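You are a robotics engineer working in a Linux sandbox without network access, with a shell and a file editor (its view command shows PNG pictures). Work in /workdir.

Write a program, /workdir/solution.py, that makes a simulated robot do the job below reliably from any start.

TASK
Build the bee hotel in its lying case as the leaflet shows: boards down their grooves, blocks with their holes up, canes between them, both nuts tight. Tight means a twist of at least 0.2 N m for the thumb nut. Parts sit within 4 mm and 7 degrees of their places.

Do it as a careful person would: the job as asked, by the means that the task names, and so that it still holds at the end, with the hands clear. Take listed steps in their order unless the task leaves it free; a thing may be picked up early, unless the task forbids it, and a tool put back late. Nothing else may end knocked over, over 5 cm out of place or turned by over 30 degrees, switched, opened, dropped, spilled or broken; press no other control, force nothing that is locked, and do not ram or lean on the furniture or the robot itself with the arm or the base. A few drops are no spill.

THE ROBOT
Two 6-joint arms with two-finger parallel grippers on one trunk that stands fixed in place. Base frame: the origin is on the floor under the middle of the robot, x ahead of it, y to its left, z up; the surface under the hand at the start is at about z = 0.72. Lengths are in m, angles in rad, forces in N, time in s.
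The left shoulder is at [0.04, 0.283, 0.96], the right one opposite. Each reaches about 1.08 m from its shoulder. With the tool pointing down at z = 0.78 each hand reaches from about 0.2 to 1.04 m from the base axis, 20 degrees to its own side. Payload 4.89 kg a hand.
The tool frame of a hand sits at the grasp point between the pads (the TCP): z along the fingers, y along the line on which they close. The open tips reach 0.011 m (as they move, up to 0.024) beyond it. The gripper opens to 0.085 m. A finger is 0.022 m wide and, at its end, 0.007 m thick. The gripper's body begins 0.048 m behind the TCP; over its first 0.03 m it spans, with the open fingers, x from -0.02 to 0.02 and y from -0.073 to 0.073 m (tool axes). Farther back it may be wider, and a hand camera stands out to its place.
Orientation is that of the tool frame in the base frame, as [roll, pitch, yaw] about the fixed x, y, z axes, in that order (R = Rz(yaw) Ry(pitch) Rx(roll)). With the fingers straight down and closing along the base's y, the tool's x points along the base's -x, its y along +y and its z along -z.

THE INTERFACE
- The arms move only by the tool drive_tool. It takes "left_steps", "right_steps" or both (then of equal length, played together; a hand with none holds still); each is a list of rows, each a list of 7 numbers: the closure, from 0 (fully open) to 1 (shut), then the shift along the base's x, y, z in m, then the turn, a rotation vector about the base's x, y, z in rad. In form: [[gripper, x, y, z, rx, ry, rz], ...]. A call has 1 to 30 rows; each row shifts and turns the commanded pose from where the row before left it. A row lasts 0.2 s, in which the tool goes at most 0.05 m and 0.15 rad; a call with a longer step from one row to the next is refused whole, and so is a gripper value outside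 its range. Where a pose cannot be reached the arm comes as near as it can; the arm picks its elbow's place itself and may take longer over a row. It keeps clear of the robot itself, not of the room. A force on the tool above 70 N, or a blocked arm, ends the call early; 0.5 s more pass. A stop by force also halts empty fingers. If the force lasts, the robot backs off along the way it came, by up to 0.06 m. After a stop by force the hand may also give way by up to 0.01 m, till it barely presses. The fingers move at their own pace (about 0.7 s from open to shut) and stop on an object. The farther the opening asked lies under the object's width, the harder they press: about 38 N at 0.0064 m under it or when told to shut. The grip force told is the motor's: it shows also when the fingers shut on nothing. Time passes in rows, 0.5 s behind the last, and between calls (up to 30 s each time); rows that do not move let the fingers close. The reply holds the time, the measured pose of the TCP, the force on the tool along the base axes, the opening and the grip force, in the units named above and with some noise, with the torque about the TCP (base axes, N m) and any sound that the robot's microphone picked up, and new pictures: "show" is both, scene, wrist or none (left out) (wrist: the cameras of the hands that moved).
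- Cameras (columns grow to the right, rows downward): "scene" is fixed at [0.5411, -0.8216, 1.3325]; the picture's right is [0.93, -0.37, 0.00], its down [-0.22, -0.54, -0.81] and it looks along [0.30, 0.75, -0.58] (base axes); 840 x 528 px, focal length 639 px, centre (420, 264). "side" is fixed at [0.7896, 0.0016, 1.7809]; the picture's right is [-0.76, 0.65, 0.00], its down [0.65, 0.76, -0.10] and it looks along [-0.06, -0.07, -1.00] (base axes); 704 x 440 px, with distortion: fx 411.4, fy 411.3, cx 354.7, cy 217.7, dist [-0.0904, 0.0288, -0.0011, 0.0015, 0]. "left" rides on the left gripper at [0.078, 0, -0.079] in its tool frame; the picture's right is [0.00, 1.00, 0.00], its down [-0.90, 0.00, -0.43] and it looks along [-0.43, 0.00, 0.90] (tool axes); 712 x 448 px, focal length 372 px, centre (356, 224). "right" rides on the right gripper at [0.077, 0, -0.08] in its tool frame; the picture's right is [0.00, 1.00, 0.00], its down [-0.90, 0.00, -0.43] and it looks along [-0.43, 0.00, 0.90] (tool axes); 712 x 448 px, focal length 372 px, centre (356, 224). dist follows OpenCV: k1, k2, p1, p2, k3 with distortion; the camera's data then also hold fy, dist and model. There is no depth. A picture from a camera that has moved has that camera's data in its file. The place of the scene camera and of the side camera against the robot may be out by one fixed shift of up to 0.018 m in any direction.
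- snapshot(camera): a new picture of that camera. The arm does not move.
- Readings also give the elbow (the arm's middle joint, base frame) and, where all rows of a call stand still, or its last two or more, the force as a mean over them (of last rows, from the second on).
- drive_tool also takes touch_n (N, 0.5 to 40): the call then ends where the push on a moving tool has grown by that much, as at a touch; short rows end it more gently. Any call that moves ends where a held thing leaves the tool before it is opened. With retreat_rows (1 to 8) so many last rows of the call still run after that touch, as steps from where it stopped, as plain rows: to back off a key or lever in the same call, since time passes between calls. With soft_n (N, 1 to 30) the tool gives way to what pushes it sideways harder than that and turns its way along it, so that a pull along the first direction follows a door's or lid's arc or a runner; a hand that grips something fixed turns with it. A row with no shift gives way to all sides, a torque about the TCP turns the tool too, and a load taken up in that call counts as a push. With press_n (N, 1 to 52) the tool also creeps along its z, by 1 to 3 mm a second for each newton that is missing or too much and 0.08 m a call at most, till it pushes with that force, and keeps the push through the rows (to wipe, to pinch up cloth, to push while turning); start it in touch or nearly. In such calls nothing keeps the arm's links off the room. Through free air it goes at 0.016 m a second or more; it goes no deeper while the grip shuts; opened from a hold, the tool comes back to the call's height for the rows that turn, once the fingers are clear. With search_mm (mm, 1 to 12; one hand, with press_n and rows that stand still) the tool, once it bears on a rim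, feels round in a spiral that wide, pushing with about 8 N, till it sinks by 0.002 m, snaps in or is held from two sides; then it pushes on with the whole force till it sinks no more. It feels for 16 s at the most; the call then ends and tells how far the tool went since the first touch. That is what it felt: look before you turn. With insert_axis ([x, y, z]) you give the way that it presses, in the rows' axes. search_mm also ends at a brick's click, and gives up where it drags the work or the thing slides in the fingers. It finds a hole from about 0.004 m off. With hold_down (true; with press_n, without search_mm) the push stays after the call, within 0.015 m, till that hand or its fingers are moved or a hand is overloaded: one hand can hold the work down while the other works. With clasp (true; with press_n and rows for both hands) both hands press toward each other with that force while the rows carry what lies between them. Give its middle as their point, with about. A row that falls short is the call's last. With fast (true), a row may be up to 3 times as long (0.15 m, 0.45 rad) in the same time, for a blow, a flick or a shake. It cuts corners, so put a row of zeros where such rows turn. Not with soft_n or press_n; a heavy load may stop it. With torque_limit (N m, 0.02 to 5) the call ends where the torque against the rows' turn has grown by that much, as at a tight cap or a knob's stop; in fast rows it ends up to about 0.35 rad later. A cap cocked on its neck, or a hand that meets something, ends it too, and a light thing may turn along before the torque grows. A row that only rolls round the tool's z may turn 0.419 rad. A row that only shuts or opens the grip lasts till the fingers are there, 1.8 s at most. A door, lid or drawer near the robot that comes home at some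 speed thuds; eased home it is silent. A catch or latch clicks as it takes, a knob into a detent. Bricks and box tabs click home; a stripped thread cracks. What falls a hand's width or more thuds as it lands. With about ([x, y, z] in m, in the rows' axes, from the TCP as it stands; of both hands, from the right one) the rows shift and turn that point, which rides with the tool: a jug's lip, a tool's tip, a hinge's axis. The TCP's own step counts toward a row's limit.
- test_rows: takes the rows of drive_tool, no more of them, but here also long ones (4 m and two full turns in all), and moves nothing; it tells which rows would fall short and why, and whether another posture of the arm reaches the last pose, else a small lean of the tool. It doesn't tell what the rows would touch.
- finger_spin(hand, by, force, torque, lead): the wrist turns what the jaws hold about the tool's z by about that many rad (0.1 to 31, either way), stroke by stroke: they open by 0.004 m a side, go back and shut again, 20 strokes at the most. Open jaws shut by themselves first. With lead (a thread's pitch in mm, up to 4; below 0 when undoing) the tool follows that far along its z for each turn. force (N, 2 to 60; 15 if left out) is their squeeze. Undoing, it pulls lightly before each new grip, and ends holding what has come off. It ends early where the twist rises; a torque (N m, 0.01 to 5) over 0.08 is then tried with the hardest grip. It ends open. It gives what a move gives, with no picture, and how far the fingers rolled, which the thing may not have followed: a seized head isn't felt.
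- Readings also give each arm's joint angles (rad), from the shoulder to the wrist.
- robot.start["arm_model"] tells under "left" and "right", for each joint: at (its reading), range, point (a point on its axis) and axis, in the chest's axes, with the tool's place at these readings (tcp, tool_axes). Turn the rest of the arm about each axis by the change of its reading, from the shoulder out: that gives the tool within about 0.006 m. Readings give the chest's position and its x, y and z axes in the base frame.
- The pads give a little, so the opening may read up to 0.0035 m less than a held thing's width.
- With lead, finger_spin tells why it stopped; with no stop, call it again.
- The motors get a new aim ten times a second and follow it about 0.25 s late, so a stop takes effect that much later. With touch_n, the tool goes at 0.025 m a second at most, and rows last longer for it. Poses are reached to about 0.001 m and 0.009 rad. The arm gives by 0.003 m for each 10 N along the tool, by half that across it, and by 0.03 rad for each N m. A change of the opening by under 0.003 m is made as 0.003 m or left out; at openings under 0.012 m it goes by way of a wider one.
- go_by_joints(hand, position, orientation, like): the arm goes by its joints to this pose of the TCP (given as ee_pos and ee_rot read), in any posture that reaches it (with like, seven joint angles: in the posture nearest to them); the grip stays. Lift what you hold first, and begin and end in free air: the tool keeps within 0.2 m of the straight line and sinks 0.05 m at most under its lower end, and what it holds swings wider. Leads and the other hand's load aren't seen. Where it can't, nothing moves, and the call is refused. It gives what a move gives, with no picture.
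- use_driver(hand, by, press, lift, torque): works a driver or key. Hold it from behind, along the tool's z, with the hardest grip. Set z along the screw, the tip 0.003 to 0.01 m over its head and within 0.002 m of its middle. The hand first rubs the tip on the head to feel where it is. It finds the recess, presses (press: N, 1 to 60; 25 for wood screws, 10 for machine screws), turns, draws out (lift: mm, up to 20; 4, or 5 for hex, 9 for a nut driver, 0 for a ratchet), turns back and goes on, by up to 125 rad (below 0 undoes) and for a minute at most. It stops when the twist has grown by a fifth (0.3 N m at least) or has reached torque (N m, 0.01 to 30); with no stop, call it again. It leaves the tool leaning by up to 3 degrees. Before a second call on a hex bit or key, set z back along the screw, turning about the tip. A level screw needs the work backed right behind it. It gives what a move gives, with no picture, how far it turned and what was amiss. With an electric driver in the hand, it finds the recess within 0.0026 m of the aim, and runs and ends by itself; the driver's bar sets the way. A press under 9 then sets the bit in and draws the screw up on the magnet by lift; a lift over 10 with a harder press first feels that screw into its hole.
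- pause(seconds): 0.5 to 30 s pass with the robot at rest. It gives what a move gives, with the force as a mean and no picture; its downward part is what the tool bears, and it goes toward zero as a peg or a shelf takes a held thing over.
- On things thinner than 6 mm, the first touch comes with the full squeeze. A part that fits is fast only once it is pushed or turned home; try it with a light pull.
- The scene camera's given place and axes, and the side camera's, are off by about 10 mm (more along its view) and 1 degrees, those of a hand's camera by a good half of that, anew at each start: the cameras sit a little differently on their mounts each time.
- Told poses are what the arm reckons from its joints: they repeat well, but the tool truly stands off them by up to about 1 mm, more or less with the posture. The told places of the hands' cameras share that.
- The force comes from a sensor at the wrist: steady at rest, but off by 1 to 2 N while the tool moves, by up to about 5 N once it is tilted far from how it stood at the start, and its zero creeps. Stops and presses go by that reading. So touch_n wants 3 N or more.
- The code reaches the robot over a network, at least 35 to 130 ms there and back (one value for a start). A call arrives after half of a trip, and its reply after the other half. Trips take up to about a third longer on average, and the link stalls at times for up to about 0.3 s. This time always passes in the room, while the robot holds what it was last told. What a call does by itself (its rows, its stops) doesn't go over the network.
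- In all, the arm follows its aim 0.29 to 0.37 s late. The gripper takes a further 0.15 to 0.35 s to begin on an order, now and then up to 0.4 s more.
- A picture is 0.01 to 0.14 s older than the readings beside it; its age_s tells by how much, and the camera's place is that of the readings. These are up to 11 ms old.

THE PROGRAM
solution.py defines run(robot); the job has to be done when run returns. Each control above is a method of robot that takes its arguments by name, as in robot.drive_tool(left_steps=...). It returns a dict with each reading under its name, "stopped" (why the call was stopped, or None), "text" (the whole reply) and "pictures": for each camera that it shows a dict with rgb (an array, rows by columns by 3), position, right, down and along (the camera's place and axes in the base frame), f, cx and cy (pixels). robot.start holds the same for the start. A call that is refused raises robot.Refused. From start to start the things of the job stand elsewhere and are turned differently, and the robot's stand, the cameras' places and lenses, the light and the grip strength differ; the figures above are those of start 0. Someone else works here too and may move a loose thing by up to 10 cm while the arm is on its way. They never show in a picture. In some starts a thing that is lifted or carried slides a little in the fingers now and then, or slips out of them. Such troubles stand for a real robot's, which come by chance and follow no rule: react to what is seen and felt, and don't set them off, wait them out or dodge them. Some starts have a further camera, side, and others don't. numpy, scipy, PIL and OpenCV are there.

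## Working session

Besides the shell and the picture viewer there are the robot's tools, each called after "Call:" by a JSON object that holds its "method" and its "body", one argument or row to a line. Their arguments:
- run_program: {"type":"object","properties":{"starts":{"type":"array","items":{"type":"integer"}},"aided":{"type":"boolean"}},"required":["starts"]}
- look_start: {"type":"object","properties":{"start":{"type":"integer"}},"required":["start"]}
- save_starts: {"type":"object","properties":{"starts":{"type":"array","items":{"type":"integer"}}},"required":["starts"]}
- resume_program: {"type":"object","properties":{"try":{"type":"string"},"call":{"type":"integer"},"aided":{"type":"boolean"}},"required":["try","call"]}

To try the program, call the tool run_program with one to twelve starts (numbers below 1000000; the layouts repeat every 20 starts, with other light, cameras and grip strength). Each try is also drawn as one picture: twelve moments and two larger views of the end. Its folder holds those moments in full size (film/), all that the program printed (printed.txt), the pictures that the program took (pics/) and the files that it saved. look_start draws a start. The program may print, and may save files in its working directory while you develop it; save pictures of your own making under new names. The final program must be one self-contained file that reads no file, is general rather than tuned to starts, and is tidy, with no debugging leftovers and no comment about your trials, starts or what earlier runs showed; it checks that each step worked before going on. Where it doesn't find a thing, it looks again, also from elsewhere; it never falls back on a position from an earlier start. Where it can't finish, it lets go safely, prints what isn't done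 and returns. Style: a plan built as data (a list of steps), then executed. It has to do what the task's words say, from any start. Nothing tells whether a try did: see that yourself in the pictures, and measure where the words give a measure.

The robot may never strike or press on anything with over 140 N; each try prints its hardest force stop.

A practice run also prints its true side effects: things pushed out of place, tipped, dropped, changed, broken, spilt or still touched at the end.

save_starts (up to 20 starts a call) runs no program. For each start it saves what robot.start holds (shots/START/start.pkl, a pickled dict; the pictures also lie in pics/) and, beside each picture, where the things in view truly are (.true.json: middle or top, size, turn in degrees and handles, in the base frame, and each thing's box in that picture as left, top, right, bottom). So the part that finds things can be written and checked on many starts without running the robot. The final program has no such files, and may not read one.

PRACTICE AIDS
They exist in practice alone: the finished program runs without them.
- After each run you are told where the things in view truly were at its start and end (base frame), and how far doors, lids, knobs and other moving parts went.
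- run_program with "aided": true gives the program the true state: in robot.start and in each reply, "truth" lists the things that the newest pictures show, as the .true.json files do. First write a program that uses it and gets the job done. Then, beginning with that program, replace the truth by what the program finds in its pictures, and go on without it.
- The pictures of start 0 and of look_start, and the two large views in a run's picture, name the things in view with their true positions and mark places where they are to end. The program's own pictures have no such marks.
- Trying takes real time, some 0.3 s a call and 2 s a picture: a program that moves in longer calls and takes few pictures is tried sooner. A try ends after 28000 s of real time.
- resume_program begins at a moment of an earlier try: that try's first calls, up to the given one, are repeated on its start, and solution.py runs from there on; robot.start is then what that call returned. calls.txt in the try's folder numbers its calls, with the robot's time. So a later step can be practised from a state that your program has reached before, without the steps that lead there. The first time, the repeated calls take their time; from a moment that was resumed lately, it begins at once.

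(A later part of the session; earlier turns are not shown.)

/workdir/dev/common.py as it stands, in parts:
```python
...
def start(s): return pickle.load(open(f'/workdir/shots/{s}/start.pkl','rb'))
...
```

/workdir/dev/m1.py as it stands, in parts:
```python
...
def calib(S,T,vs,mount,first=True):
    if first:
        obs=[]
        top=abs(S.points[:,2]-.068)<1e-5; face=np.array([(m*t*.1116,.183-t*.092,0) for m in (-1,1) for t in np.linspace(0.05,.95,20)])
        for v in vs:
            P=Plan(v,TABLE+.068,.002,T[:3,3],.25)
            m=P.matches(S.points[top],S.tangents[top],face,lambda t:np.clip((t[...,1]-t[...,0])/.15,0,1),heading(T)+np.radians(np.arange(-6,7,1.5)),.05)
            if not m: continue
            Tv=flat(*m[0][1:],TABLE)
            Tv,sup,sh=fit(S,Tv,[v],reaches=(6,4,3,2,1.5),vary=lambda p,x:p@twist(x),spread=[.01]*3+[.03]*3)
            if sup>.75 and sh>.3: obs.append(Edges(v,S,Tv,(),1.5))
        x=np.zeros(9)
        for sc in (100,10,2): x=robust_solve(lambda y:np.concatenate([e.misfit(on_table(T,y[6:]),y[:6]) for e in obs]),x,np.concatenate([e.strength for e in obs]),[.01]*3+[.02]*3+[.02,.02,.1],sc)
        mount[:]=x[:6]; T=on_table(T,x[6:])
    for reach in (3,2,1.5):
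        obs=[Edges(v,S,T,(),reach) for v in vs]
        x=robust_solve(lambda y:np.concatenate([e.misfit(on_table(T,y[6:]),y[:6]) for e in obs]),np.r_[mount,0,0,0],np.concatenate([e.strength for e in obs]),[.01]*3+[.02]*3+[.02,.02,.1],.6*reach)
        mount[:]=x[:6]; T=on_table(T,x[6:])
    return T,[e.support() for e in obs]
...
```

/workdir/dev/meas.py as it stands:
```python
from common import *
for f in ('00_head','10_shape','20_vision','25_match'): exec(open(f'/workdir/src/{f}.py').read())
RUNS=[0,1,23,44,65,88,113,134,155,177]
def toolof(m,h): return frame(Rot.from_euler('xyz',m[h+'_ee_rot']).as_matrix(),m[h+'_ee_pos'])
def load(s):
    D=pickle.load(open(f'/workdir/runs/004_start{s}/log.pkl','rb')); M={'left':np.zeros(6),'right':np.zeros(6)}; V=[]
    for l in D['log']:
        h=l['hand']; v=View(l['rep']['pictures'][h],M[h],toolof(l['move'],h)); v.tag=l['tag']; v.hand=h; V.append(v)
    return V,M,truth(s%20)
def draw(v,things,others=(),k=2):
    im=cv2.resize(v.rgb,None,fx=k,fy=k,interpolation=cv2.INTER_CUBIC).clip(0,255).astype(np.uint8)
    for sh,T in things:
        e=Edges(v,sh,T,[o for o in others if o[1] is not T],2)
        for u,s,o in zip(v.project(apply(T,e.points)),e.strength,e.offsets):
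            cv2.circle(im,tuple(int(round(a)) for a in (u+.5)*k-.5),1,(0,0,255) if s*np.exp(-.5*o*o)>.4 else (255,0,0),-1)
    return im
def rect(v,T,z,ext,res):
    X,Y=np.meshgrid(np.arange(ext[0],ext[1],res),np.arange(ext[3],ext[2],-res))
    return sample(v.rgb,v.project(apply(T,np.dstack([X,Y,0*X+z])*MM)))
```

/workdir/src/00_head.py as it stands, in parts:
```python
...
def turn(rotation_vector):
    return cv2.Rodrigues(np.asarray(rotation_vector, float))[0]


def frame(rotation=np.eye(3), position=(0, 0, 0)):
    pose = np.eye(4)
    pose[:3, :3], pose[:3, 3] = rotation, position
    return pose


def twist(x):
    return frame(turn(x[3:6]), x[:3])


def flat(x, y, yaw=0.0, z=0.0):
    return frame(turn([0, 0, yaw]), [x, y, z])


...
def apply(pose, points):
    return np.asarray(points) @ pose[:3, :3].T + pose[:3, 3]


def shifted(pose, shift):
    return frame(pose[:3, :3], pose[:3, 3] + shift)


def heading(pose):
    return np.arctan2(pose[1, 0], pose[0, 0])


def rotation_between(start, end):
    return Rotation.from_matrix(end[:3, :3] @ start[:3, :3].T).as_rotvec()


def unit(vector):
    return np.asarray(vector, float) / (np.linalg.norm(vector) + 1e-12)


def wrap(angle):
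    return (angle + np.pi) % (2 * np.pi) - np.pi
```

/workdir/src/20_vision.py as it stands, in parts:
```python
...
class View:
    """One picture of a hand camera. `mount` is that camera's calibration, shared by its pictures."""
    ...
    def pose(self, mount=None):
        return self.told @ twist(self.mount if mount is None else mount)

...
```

View /workdir/view/a.png

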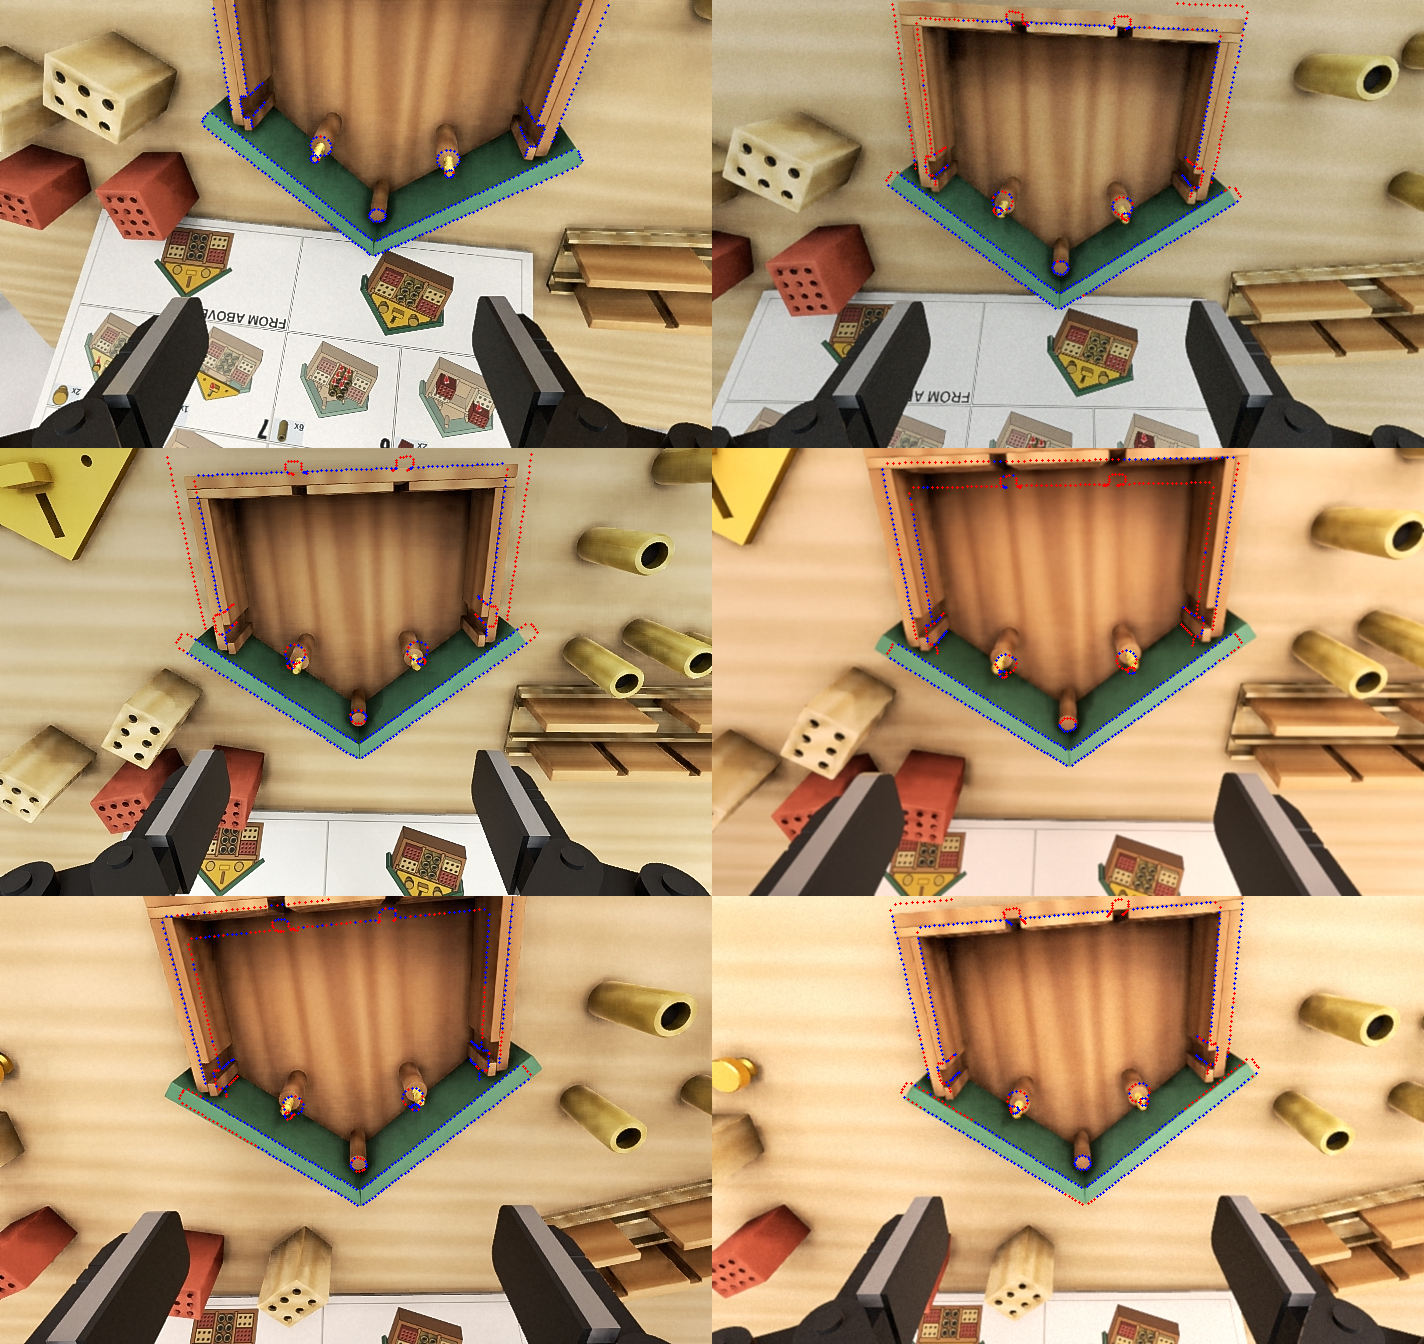

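```bash
cd /workdir/dev; python3 - <<'E'
p='/workdir/dev/m1.py'; s=open(p).read()
s=s.replace("""            Tv,sup,sh=fit(S,Tv,[v],reaches=(6,4,3,2,1.5)""","""            ray=apply(Tv,[0,.183,.068])-v.pose()[:3,3]
            Tv=max((fit(S,shifted(Tv,ray*dz/ray[2]),[v],reaches=(4,2.5),vary=lambda p,x:p@twist(x),spread=[.01]*3+[.01]*3) for dz in np.arange(-.012,.0121,.004)),key=lambda r:r[1])[0]
            Tv,sup,sh=fit(S,Tv,[v],reaches=(3,2,1.5)""")
open(p,'w').write(s)
E
time python3 m1.py
```

```text
0 left [-1.   9.7  0.5 -1.5 -8.2  6. ] [719.1 -87.3] -96.88 0.88 [-0.1 -0.2] 0.31
0 right [  1.8  -1.7  -2.7 -11.5  -8.1  -7.9] [718.4 -88.1] -96.99 0.91 [-0.8 -1. ] 0.24
1 left [ 4.1  2.  -5.3  3.1  8.4  1.4] [ 760.5 -104.9] -93.09 0.94 [0.9 1.4] 0.21
1 right [ 4.3 -0.2 -9.6 -0.8 -5.   3.3] [ 759.5 -105.7] -93.1 0.92 [-0.1  0.6] 0.18
23 left [  3.3  -1.6 -17.4   9.7  -9.2   2. ] [ 599.5 -107.6] -88.38 0.94 [1.  0.5] 0.17
23 right [ 2.2 -1.8 12.2 -2.   2.5  3.5] [ 599.3 -107.3] -88.37 0.82 [0.8 0.8] 0.24
44 left [ 5.   1.8 10.7 11.9  3.5 40.3] [ 633.  -187.7] -87.72 0.78 [0.3 2.6] 0.31
44 right [-3.   0.2 -6.1 -2.7 -4.   2.2] [ 632.1 -188.9] -85.99 0.9 [-0.6  1.3] 0.25
65 left [ -0.4   0.8 -10.5   1.3   5.5  -9.5] [672.5 -80.5] -80.44 0.92 [1.7 2. ] 0.22
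65 right [ -2.    5.5  -3.8   1.2   3.4 -14.2] [670.8 -82.3] -80.34 0.82 [-0.1  0.3] 0.26
88 left [ 8.5  1.8 -8.8  5.2 -4.5  8. ] [681.8 -87. ] -82.74 0.93 [ 1.7 -0.1] 0.21
88 right [ 1.  -1.1  3.1 -1.7  6.3 -0.4] [681.  -89.3] -82.68 0.93 [ 0.9 -2.4] 0.19
113 left [-4.9 -2.  -1.6 -1.1  8.9  0.3] [ 762.  -124.2] -77.25 0.93 [0.2 0.9] 0.22
113 right [ 5.5  4.8 -1.6 -3.2  5.1 -3.7] [ 760.4 -125.4] -77.13 0.9 [-1.4 -0.3] 0.24
134 left [-2.6  0.7 -9.3 11.2  0.  -7. ] [766.1 -86.1] -178.73 0.89 [-0.4 -0.6] 0.27
134 right [ 11.5  -2.3  -7.8 -10.8  -5.8   1.7] [765.6 -86.6] -179.1 0.83 [-0.9 -1.1] 0.34
155 left [ -1.4   1.7  -0.7  -5.1   1.8 -11.3] [ 812.3 -140. ] 87.11 0.89 [-1.1  0.7] 0.27
155 right [ 1.5  4.9  0.6 -0.9  3.8 -1.8] [ 813.2 -141.6] 87.05 0.92 [-0.2 -0.9] 0.22
177 left [ 2.8  1.4 11.5 -0.6  2.3 -4.6] [ 727.3 -156. ] -94.87 0.92 [-0.5 -1.8] 0.22
177 right [ -1.2  -1.9 -23.1   6.9   0.4   2.3] [ 727.7 -154.7] -94.72 0.89 [-0.1 -0.5] 0.27
{'H': 61.11, 'wo': 96.89, 'wi': 85.08, 'wg': 89.96, 'bo': -11.89, 'bg': -4.97, 'gx': 30.0, 'gw': 4.3, 'sy': 84.93, 'sw': 6.45, 'ay': 190.12, 'ai': 175.5, 'ex': 115.25, 'ey': 95.25, 'fx': 107.81, 'fy': 86.16, 'sx': 42.03, 'st': 110.0, 'sz': 71.82, 'sr': 2.06, 'pz': 53.6, 'pr': 6.19, 'qr': 7.07, 'py': 162.01, 'ye': 99.6, 'floor': 8.0}
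real	1m41.353s
user	1m49.138s
sys	0m2.141s
```

```bash
cd /workdir
python3 - <<'E'
import pickle,numpy as np
for s in (0,7,13):
    m=pickle.load(open(f'/workdir/shots/{s}/start.pkl','rb'))['arm_model']
    for h in m:
        P=np.array(m[h]['point']);A=np.array(m[h]['axis']);t=np.array(m[h]['tcp']);z=np.array(m[h]['tool_axes'])[2]; n=A[1]
        pl=lambda v:np.linalg.norm(v-n*(v@n))
        print(h,P[0],round(pl(P[3]-P[1]),4),round(pl(P[4]-P[3]),4),round((P[5]-P[0])@n,4),round(pl(P[6]-P[5]-z*((P[6]-P[5])@z)),4),round((t-P[5])@z,4),round((P[4]-P[0])@n,4))
E
cat > src/40_arm.py <<'E'
# ------------------------------------------------------------------------------------------------
# The arms
# ------------------------------------------------------------------------------------------------
FINGERS_DOWN = np.diag([-1.0, 1.0, -1.0])     # the tool's axes with the camera toward the robot


def tool_pose(position, yaw=0.0, lean=(0, 0, 0)):
    return frame(turn(lean) @ turn([0, 0, yaw]) @ FINGERS_DOWN, position)


def lean_and_yaw(tool):
    axis = np.cross(-UP, tool[:3, 2])
    lean = unit(axis) * np.arctan2(np.linalg.norm(axis), -tool[2, 2])
    return lean, heading(turn(-lean) @ tool[:3, :3] @ FINGERS_DOWN)


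class Arm:
    """One arm with its hand and camera. `aim` is the commanded pose of the tool, `pose` the measured one."""

    LINKS = (0.425, 0.3922)       # upper arm and forearm
    WRIST = (0.1333, 0.0997, 0.2422)   # sideways, outward and along the tool
    ROLL_LIMIT = 2.98

    def __init__(self, robot, name):
        self.robot, self.name = robot, name
        self.side = 1 if name == "left" else -1
        self.root = np.array(robot.start["chest position"]) + robot.start["arm_model"][name]["point"][0]
        self.mount = np.zeros(6)
        self.opening = OPEN
        self.read(robot.start)
        self.aim = self.pose

    def read(self, reply):
        self.pose = frame(Rotation.from_euler("xyz", reply[self.name + "_ee_rot"]).as_matrix(),
                          reply[self.name + "_ee_pos"])
        self.gap = reply[self.name + "_finger_gap"]
        self.squeeze = reply[self.name + "_grip_force"]
        self.force = np.array(reply[self.name + "_force"])
        self.torque = np.array(reply[self.name + "_wrist_torque"])
        self.stopped = reply["stopped"]
        self.text = reply["text"]

    def posture(self, tool):
        """For a pose of the tool: the reach left over, the last joint's angle and the forearm's end."""
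        sideways, outward, along = self.WRIST
        wrist = tool[:3, 3] - along * tool[:3, 2] - self.root
        bearing = np.arctan2(wrist[1], wrist[0]) + self.side * np.arcsin(
            min(1.0, sideways / np.hypot(wrist[0], wrist[1])))
        left = np.array([-np.sin(bearing), np.cos(bearing), 0.0])
        out = unit(np.cross(tool[:3, 2], left))
        end = wrist - outward * out + self.side * sideways * left
        roll = np.arctan2(np.cross(-out, tool[:3, 0]) @ -tool[:3, 2], -out @ tool[:3, 0])
        return sum(self.LINKS) - np.linalg.norm(end), roll, end + self.root

    def reaches(self, tool):
        spare, roll, _ = self.posture(tool)
        return spare > 0.006 and abs(roll) < self.ROLL_LIMIT

    def between(self, start, end, step, turn_step):
        """Poses from start to end; the hand rolls the way that its last joint allows."""
        (lean0, yaw0), (lean1, yaw1) = lean_and_yaw(start), lean_and_yaw(end)
        roll = self.posture(end)[1] - self.posture(start)[1]
        spin = roll + wrap(yaw1 - yaw0 - roll)
        count = int(np.ceil(max(np.linalg.norm(end[:3, 3] - start[:3, 3]) / step,
                                (abs(spin) + np.linalg.norm(lean1 - lean0)) / turn_step, 1e-3)))
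        return [tool_pose(start[:3, 3] + k * (end[:3, 3] - start[:3, 3]), yaw0 + k * spin,
                          lean0 + k * (lean1 - lean0)) for k in np.linspace(0, 1, count + 1)[1:]]

    def drive(self, poses, **options):
        """Takes the tool through these poses, one a row. Returns whether it went all the way."""
        closure = float(np.clip(1 - self.opening / OPEN, 0, 1))
        for first in range(0, len(poses), 30):
            way = [self.aim, *poses[first:first + 30]]
            rows = [[closure, *map(float, b[:3, 3] - a[:3, 3]), *map(float, rotation_between(a, b))]
                    for a, b in zip(way, way[1:])]
            self.read(self.robot.drive_tool(**{self.name + "_steps": rows}, **options))
            self.aim = way[-1]
            if self.stopped and "row's line" in self.stopped:
                self.aim = self.nearest_on(way)
            elif self.stopped or "short" in self.text or "press_n" in options:
                self.aim = self.pose
            if self.stopped or "short" in self.text:
                return False
        return True

    def nearest_on(self, way):
        fine = [pose for a, b in zip(way, way[1:]) for pose in self.between(a, b, 0.0001, 0.01)]
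        return min(fine, key=lambda pose: np.linalg.norm(pose[:3, 3] - self.pose[:3, 3]))

    def move(self, *targets, step=0.04, rest=0, **options):
        poses = [self.aim]
        for target in targets:
            poses += self.between(poses[-1], target, step, 0.145)
        return self.drive(poses[1:] + [poses[-1]] * rest, **options)

    def set_fingers(self, opening):
        self.opening = opening
        self.drive([self.aim])

    def look(self):
        return View(self.robot.snapshot(camera=self.name)["pictures"][self.name], self.mount, self.pose, self.gap)

    def viewpoint(self, point, yaw, height, offset=(0.02, 0.0)):
        """A pose from which the camera sees the point, leaning as far as the reach calls for."""
        upright = tool_pose(point, yaw) @ frame(position=(-offset[0], -offset[1], -height))
        axis = unit(np.cross(-UP, np.array(point) - self.root))
        for angle in np.arange(0, 0.7, 0.03):
            pose = frame(turn(angle * axis), point) @ frame(position=-np.array(point)) @ upright
            if self.posture(pose)[0] > 0.012:
                break
        return pose


E
cat > dev/mk.sh <<'E'
#!/bin/bash
# mk.sh extra...: concatenates the sources (and extra dev files) into solution.py
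cd /workdir; cat src/*.py "$@" > solution.py; python3 -m py_compile solution.py
E
chmod +x dev/mk.sh
cat > dev/x1.py <<'E'
import pickle
def run(robot):
    R=Arm(robot,'right'); L=Arm(robot,'left'); log=[]; T={}; touch=[]
    def note(rep):
        for t in rep.get('truth') or []: T[(t['name'],tuple(np.round(t['centre'],2)))]=t
    def shot(A,tag):
        r=robot.snapshot(camera=A.name); note(r); log.append(dict(tag=tag,hand=A.name,pic=r['pictures'][A.name],tool=A.pose,gap=A.gap,aim=A.aim))
    def go(A,*p):
        if not A.move(*p,rest=2): print('short',A.name,A.stopped,[l for l in A.text.split('\n') if 'short' in l])
    def look(A,c,z,yaw,h,tag,off=(.02,0)):
        go(A,A.viewpoint([c[0],c[1],z],yaw,h,off)); shot(A,tag)
    note(robot.start); get=lambda n:[t for t in T.values() if t['name']==n]
    go(L,tool_pose([.42,.22,1.0]))
    for x,y in [(.55,-.45),(.80,-.45),(.78,-.15),(.55,-.15)]: go(R,tool_pose([x,y,1.0])); shot(R,'survey')
    case=get('hotel case')[0]; c=case['centre']; C=flat(*c[:2],np.radians(case['yaw']),TABLE)@flat(0,-.0895)
    CAL=[(0,.16,(.03,.07)),(0,.16,(.03,-.07)),(1.3,.06,(.02,0)),(2.4,.1,(.0,0)),(0,.04,(.03,0)),(-1.3,.06,(.02,0)),(-2.4,.1,(.04,0))]
    for yaw,h,off in CAL: look(R,c,.78,yaw,h,'case',off)
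    go(R,R.viewpoint([c[0],c[1],.78],0,.08)); R.set_fingers(0)
    for name,p in (('wall',(.091,.04)),('floor',(0,.04)),('roof',(.058,.1355))):
        q=apply(C,[*p,0]); go(R,tool_pose([q[0],q[1],.83],0)); R.move(tool_pose([q[0],q[1],.74],0),step=.002,touch_n=3); R.drive([R.aim]*3); touch.append((name,R.pose[2,3],R.force[2])); go(R,tool_pose([q[0],q[1],.84],0))
    q=[c[0]-.16,c[1]-.02]
    R.set_fingers(OPEN)
    for n,z in (('timber block',.784),('clay block',.784),('yellow gable',.73)):
        for t in get(n)[:1+(n=='timber block')]:
            y=(np.radians(t['yaw'])+np.pi)%np.pi-np.pi/2
            go(R,R.viewpoint([*t['centre'][:2],.8],y,.06,(.03,0)))
            look(R,t['centre'],z,y,.045 if z>.75 else .09,n,(.03,0)); look(R,t['centre'],z,y-np.sign(y)*1.57,.045 if z>.75 else .09,n,(0,0))
    go(R,tool_pose([.5,-.45,1.0]))
    for x,y in [(.55,.18),(.78,.18)]: go(L,tool_pose([x,y,1.0])); shot(L,'survey')
    for yaw,h,off in CAL: look(L,c,.78,yaw,h,'case',off)
    t=get('grooved shelf')[0]; c=np.array(t['centre'])-[.024,0,0]
    for yaw,off in ((-1.57,(.03,.04)),(0,(.05,0)),(1.57,(.03,.04))): look(L,c,.775,yaw,.08,'rack',off)
    for n,z in (('bamboo cane',.786),('thumb nut',.744)):
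        t=get(n)[0]
        for yaw,off in ((0,(0,0)),(0,(-.06,0)),(-1,(.04,0))): look(L,t['centre'],z,yaw,.82-z,n,off)
    pickle.dump(dict(log=log,truth=list(T.values()),touch=touch),open('log.pkl','wb'))
    print(np.round([t[1:] for t in touch],4).tolist())
E
dev/mk.sh dev/x1.py
```

```text
left [0.06 0.42 0.  ] 0.425 0.392 -0.1341 0.1 0.2421 -0.007
right [ 0.06 -0.42  0.  ] 0.425 0.392 0.134 0.1 0.2421 0.007
left [0.06 0.42 0.  ] 0.4251 0.392 -0.134 0.0999 0.2421 -0.007
right [ 0.06 -0.42  0.  ] 0.425 0.3921 0.134 0.1 0.2421 0.007
left [0.06 0.42 0.  ] 0.425 0.392 -0.134 0.1 0.242 -0.0069
right [ 0.06 -0.42  0.  ] 0.425 0.392 0.134 0.0999 0.242 0.007
```

Call:
{"method": "run_program", "body": {
  "starts": [2,5,26,50,72,99],
  "aided": true
}}

```text
start 2: the program ran to its end; ended at 154 s after 96 calls; force stops 0; side effects: none; picture: runs/006_start2/film.png
truly, at the start (base frame, m): hotel case middle [0.792, -0.129, 0.754], turned -94.0 degrees; grooved shelf middle [0.925, 0.186, 0.75], turned -96.0 degrees; divider middle [0.884, 0.251, 0.75], turned -96.0 degrees; divider middle [0.871, 0.132, 0.75], turned -96.0 degrees; timber block middle [0.813, -0.313, 0.752], turned -72.0 degrees; timber block middle [0.749, -0.382, 0.752], turned -97.0 degrees; clay block middle [0.877, -0.298, 0.752], turned -94.0 degrees; clay block middle [0.894, -0.407, 0.752], turned -107.0 degrees; bamboo cane middle [0.642, 0.025, 0.753], turned -57.0 degrees; bamboo cane middle [0.71, 0.084, 0.753], turned -119.0 degrees; bamboo cane middle [0.809, 0.115, 0.753], turned -170.0 degrees; bamboo cane middle [0.83, 0.03, 0.753], turned -124.0 degrees; bamboo cane middle [0.585, 0.122, 0.753], turned -102.0 degrees; bamboo cane middle [0.646,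 0.107, 0.753], turned -90.0 degrees; yellow gable middle [0.511, -0.278, 0.733], turned 62.0 degrees; thumb nut middle [0.76, 0.264, 0.732], turned -72.0 degrees
truly, at the end (base frame, m): hotel case middle [0.792, -0.129, 0.754], turned -94.0 degrees; grooved shelf middle [0.925, 0.186, 0.75], turned -96.0 degrees; divider middle [0.884, 0.251, 0.75], turned -96.0 degrees; divider middle [0.871, 0.132, 0.75], turned -96.0 degrees; timber block middle [0.813, -0.313, 0.752], turned -72.0 degrees; timber block middle [0.749, -0.382, 0.752], turned -97.0 degrees; clay block middle [0.877, -0.298, 0.752], turned -94.0 degrees; clay block middle [0.894, -0.407, 0.752], turned -107.0 degrees; bamboo cane middle [0.642, 0.025, 0.753], turned -57.0 degrees; bamboo cane middle [0.71, 0.084, 0.753], turned -119.0 degrees; bamboo cane middle [0.809, 0.115, 0.753], turned -170.0 degrees; bamboo cane middle [0.83, 0.03, 0.753], turned -124.0 degrees; bamboo cane middle [0.585, 0.122, 0.753], turned -102.0 degrees; bamboo cane middle [0.646, 0.107, 0.753], turned -90.0 degrees; yellow gable middle [0.511, -0.278, 0.733], turned 62.0 degrees; thumb nut middle [0.76, 0.264, 0.732], turned -72.0 degrees
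[[0.8021, 0.4], [0.7521, 2.2], [0.809, 0.7]]

start 5: the program ran to its end; ended at 152 s after 96 calls; force stops 0; side effects: none; picture: runs/006_start5/film.png
truly, at the start (base frame, m): hotel case middle [0.759, -0.067, 0.754], turned -80.0 degrees; grooved shelf middle [0.896, 0.205, 0.75], turned -86.0 degrees; divider middle [0.844, 0.261, 0.75], turned -86.0 degrees; divider middle [0.853, 0.141, 0.75], turned -86.0 degrees; timber block middle [0.778, -0.252, 0.752], turned -60.0 degrees; timber block middle [0.792, -0.347, 0.752], turned -72.0 degrees; clay block middle [0.902, -0.246, 0.752], turned -109.0 degrees; clay block middle [0.884, -0.337, 0.752], turned -122.0 degrees; bamboo cane middle [0.585, 0.029, 0.753], turned -103.0 degrees; bamboo cane middle [0.686, 0.131, 0.753], turned -92.0 degrees; bamboo cane middle [0.587, 0.144, 0.753], turned -81.0 degrees; bamboo cane middle [0.785, 0.166, 0.753], turned -107.0 degrees; bamboo cane middle [0.691, 0.213, 0.753], turned 9.0 degrees; bamboo cane middle [0.763, 0.279, 0.753], turned -79.0 degrees; yellow gable middle [0.639, -0.318, 0.733], turned -8.0 degrees; thumb nut middle [0.696, 0.336, 0.732], turned -102.0 degrees
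truly, at the end (base frame, m): hotel case middle [0.759, -0.067, 0.754], turned -80.0 degrees; grooved shelf middle [0.896, 0.205, 0.75], turned -86.0 degrees; divider middle [0.844, 0.261, 0.75], turned -86.0 degrees; divider middle [0.853, 0.141, 0.75], turned -86.0 degrees; timber block middle [0.778, -0.252, 0.752], turned -60.0 degrees; timber block middle [0.792, -0.347, 0.752], turned -72.0 degrees; clay block middle [0.902, -0.246, 0.752], turned -109.0 degrees; clay block middle [0.884, -0.337, 0.752], turned -122.0 degrees; bamboo cane middle [0.585, 0.029, 0.753], turned -103.0 degrees; bamboo cane middle [0.686, 0.131, 0.753], turned -92.0 degrees; bamboo cane middle [0.587, 0.144, 0.753], turned -81.0 degrees; bamboo cane middle [0.785, 0.166, 0.753], turned -107.0 degrees; bamboo cane middle [0.691, 0.213, 0.753], turned 9.0 degrees; bamboo cane middle [0.763, 0.279, 0.753], turned -79.0 degrees; yellow gable middle [0.639, -0.318, 0.733], turned -8.0 degrees; thumb nut middle [0.696, 0.336, 0.732], turned -102.0 degrees
[[0.8015, 0.6], [0.7513, 1.5], [0.8085, 0.8]]

start 26: the program ran to its end; ended at 158 s after 96 calls; force stops 0; side effects: none; picture: runs/006_start26/film.png
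truly, at the start (base frame, m): hotel case middle [0.805, -0.048, 0.754], turned -96.0 degrees; grooved shelf middle [0.888, 0.223, 0.75], turned -95.0 degrees; divider middle [0.846, 0.287, 0.75], turned -95.0 degrees; divider middle [0.835, 0.168, 0.75], turned -95.0 degrees; timber block middle [0.766, -0.253, 0.752], turned -60.0 degrees; timber block middle [0.822, -0.366, 0.752], turned -94.0 degrees; clay block middle [0.917, -0.219, 0.752], turned -87.0 degrees; clay block middle [0.891, -0.329, 0.752], turned -107.0 degrees; bamboo cane middle [0.609, 0.013, 0.753], turned -54.0 degrees; bamboo cane middle [0.668, 0.126, 0.753], turned -76.0 degrees; bamboo cane middle [0.777, 0.138, 0.753], turned 136.0 degrees; bamboo cane middle [0.648, 0.223, 0.753], turned 153.0 degrees; bamboo cane middle [0.598, 0.251, 0.753], turned -102.0 degrees; bamboo cane middle [0.701, 0.238, 0.753], turned -85.0 degrees; yellow gable middle [0.632, -0.276, 0.733], turned 46.0 degrees; thumb nut middle [0.762, 0.315, 0.732], turned -9.0 degrees
truly, at the end (base frame, m): hotel case middle [0.805, -0.048, 0.754], turned -96.0 degrees; grooved shelf middle [0.888, 0.223, 0.75], turned -95.0 degrees; divider middle [0.846, 0.287, 0.75], turned -95.0 degrees; divider middle [0.835, 0.168, 0.75], turned -95.0 degrees; timber block middle [0.766, -0.253, 0.752], turned -60.0 degrees; timber block middle [0.822, -0.366, 0.752], turned -94.0 degrees; clay block middle [0.917, -0.219, 0.752], turned -87.0 degrees; clay block middle [0.891, -0.329, 0.752], turned -107.0 degrees; bamboo cane middle [0.609, 0.013, 0.753], turned -54.0 degrees; bamboo cane middle [0.668, 0.126, 0.753], turned -76.0 degrees; bamboo cane middle [0.777, 0.138, 0.753], turned 136.0 degrees; bamboo cane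 middle [0.648, 0.223, 0.753], turned 153.0 degrees; bamboo cane middle [0.598, 0.251, 0.753], turned -102.0 degrees; bamboo cane middle [0.701, 0.238, 0.753], turned -85.0 degrees; yellow gable middle [0.632, -0.276, 0.733], turned 46.0 degrees; thumb nut middle [0.762, 0.315, 0.732], turned -9.0 degrees
[[0.8024, -0.1], [0.7523, 0.3], [0.8093, 0.1]]

start 50: the program ran to its end; ended at 159 s after 96 calls; force stops 0; side effects: none; picture: runs/006_start50/film.png
truly, at the start (base frame, m): hotel case middle [0.718, -0.067, 0.754], turned -87.0 degrees; grooved shelf middle [0.897, 0.203, 0.75], turned -91.0 degrees; divider middle [0.85, 0.264, 0.75], turned -91.0 degrees; divider middle [0.848, 0.144, 0.75], turned -91.0 degrees; timber block middle [0.815, -0.256, 0.752], turned -73.0 degrees; timber block middle [0.817, -0.334, 0.752], turned -84.0 degrees; clay block middle [0.888, -0.255, 0.752], turned -91.0 degrees; clay block middle [0.875, -0.366, 0.752], turned -94.0 degrees; bamboo cane middle [0.687, 0.093, 0.753], turned -4.0 degrees; bamboo cane middle [0.878, 0.042, 0.753], turned -81.0 degrees; bamboo cane middle [0.633, 0.167, 0.753], turned -114.0 degrees; bamboo cane middle [0.768, 0.124, 0.753], turned -90.0 degrees; bamboo cane middle [0.725, 0.236, 0.753], turned -99.0 degrees; bamboo cane middle [0.781, 0.254, 0.753], turned -59.0 degrees; yellow gable middle [0.653, -0.318, 0.733], turned 29.0 degrees; thumb nut middle [0.853, 0.38, 0.732], turned 51.0 degrees
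truly, at the end (base frame, m): hotel case middle [0.718, -0.067, 0.754], turned -87.0 degrees; grooved shelf middle [0.897, 0.203, 0.75], turned -91.0 degrees; divider middle [0.85, 0.264, 0.75], turned -91.0 degrees; divider middle [0.848, 0.144, 0.75], turned -91.0 degrees; timber block middle [0.815, -0.256, 0.752], turned -73.0 degrees; timber block middle [0.817, -0.334, 0.752], turned -84.0 degrees; clay block middle [0.888, -0.255, 0.752], turned -91.0 degrees; clay block middle [0.875, -0.366, 0.752], turned -94.0 degrees; bamboo cane middle [0.687, 0.093, 0.753], turned -4.0 degrees; bamboo cane middle [0.878, 0.042, 0.753], turned -81.0 degrees; bamboo cane middle [0.633, 0.167, 0.753], turned -114.0 degrees; bamboo cane middle [0.768, 0.124, 0.753], turned -90.0 degrees; bamboo cane middle [0.725, 0.236, 0.753], turned -99.0 degrees; bamboo cane middle [0.781, 0.254, 0.753], turned -59.0 degrees; yellow gable middle [0.653, -0.318, 0.733], turned 29.0 degrees; thumb nut middle [0.853, 0.38, 0.732], turned 51.0 degrees
[[0.8026, 1.2], [0.7525, 0.9], [0.8094, 0.6]]

start 72: the program ran to its end; ended at 153 s after 96 calls; force stops 0; side effects: none; picture: runs/006_start72/film.png
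truly, at the start (base frame, m): hotel case middle [0.689, -0.131, 0.754], turned -91.0 degrees; grooved shelf middle [0.836, 0.156, 0.75], turned -99.0 degrees; divider middle [0.798, 0.223, 0.75], turned -99.0 degrees; divider middle [0.779, 0.105, 0.75], turned -99.0 degrees; timber block middle [0.761, -0.31, 0.752], turned -56.0 degrees; timber block middle [0.759, -0.42, 0.752], turned 44.0 degrees; clay block middle [0.86, -0.312, 0.752], turned -90.0 degrees; clay block middle [0.844, -0.385, 0.752], turned -110.0 degrees; bamboo cane middle [0.658, 0.028, 0.753], turned -91.0 degrees; bamboo cane middle [0.629, 0.084, 0.753], turned -77.0 degrees; bamboo cane middle [0.588, 0.133, 0.753], turned -138.0 degrees; bamboo cane middle [0.682, 0.136, 0.753], turned -95.0 degrees; bamboo cane middle [0.584, 0.23, 0.753], turned -87.0 degrees; bamboo cane middle [0.699, 0.207, 0.753], turned -123.0 degrees; yellow gable middle [0.542, -0.377, 0.733], turned -92.0 degrees; thumb nut middle [0.657, 0.354, 0.732], turned -147.0 degrees
truly, at the end (base frame, m): hotel case middle [0.689, -0.131, 0.754], turned -91.0 degrees; grooved shelf middle [0.836, 0.156, 0.75], turned -99.0 degrees; divider middle [0.798, 0.223, 0.75], turned -99.0 degrees; divider middle [0.779, 0.105, 0.75], turned -99.0 degrees; timber block middle [0.761, -0.31, 0.752], turned -56.0 degrees; timber block middle [0.759, -0.42, 0.752], turned 44.0 degrees; clay block middle [0.86, -0.312, 0.752], turned -90.0 degrees; clay block middle [0.844, -0.385, 0.752], turned -110.0 degrees; bamboo cane middle [0.658, 0.028, 0.753], turned -91.0 degrees; bamboo cane middle [0.629, 0.084, 0.753], turned -77.0 degrees; bamboo cane middle [0.588, 0.133, 0.753], turned -138.0 degrees; bamboo cane middle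 [0.682, 0.136, 0.753], turned -95.0 degrees; bamboo cane middle [0.584, 0.23, 0.753], turned -87.0 degrees; bamboo cane middle [0.699, 0.207, 0.753], turned -123.0 degrees; yellow gable middle [0.542, -0.377, 0.733], turned -92.0 degrees; thumb nut middle [0.657, 0.354, 0.732], turned -147.0 degrees
[[0.8013, -0.5], [0.7515, 1.5], [0.8081, 0.5]]

start 99: the program ran to its end; ended at 154 s after 96 calls; force stops 0; side effects: none; picture: runs/006_start99/film.png
truly, at the start (base frame, m): hotel case middle [0.734, -0.158, 0.754], turned -90.0 degrees; grooved shelf middle [0.824, 0.087, 0.75], turned -84.0 degrees; divider middle [0.77, 0.142, 0.75], turned -84.0 degrees; divider middle [0.782, 0.023, 0.75], turned -84.0 degrees; timber block middle [0.705, -0.322, 0.752], turned -101.0 degrees; timber block middle [0.764, -0.441, 0.752], turned -76.0 degrees; clay block middle [0.838, -0.339, 0.752], turned -29.0 degrees; clay block middle [0.846, -0.458, 0.752], turned -120.0 degrees; bamboo cane middle [0.598, -0.065, 0.753], turned -59.0 degrees; bamboo cane middle [0.638, 0.018, 0.753], turned -115.0 degrees; bamboo cane middle [0.708, 0.0, 0.753], turned -103.0 degrees; bamboo cane middle [0.611, 0.084, 0.753], turned -115.0 degrees; bamboo cane middle [0.664, 0.106, 0.753], turned -120.0 degrees; bamboo cane middle [0.711, 0.166, 0.753], turned -109.0 degrees; yellow gable middle [0.499, -0.322, 0.733], turned 92.0 degrees; thumb nut middle [0.813, 0.265, 0.732], turned -59.0 degrees
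truly, at the end (base frame, m): hotel case middle [0.734, -0.158, 0.754], turned -90.0 degrees; grooved shelf middle [0.824, 0.087, 0.75], turned -84.0 degrees; divider middle [0.77, 0.142, 0.75], turned -84.0 degrees; divider middle [0.782, 0.023, 0.75], turned -84.0 degrees; timber block middle [0.705, -0.322, 0.752], turned -101.0 degrees; timber block middle [0.764, -0.441, 0.752], turned -76.0 degrees; clay block middle [0.838, -0.339, 0.752], turned -29.0 degrees; clay block middle [0.846, -0.458, 0.752], turned -120.0 degrees; bamboo cane middle [0.598, -0.065, 0.753], turned -59.0 degrees; bamboo cane middle [0.638, 0.018, 0.753], turned -115.0 degrees; bamboo cane middle [0.708, 0.0, 0.753], turned -103.0 degrees; bamboo cane middle [0.611, 0.084, 0.753], turned -115.0 degrees; bamboo cane middle [0.664, 0.106, 0.753], turned -120.0 degrees; bamboo cane middle [0.711, 0.166, 0.753], turned -109.0 degrees; yellow gable middle [0.499, -0.322, 0.733], turned 92.0 degrees; thumb nut middle [0.813, 0.265, 0.732], turned -59.0 degrees
[[0.8026, 1.2], [0.7527, -0.1], [0.8098, -0.4]]
```

```bash
cd /workdir && ls . src dev runs && wc -l src/* dev/*
```

```text
.:
__pycache__
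dev
pics
runs
shots
solution.py
src
start0
view

dev:
cal.pkl
cal0r.npy
common.py
lib0.py
m1.py
meas.py
mk.sh
t.py
x1.py

runs:
002_start0
003_start0
004_start0
004_start1
004_start113
004_start134
004_start155
004_start177
004_start23
004_start44
004_start65
004_start88
005_start23
006_start2
006_start26
006_start5
006_start50
006_start72
006_start99

src:
00_head.py
10_shape.py
20_vision.py
25_match.py
40_arm.py
   62 src/00_head.py
  102 src/10_shape.py
  135 src/20_vision.py
   54 src/25_match.py
  113 src/40_arm.py
   84 dev/cal.pkl
    1 dev/cal0r.npy
   39 dev/common.py
   25 dev/lib0.py
   68 dev/m1.py
   19 dev/meas.py
    3 dev/mk.sh
   18 dev/t.py
   37 dev/x1.py
  760 total
```

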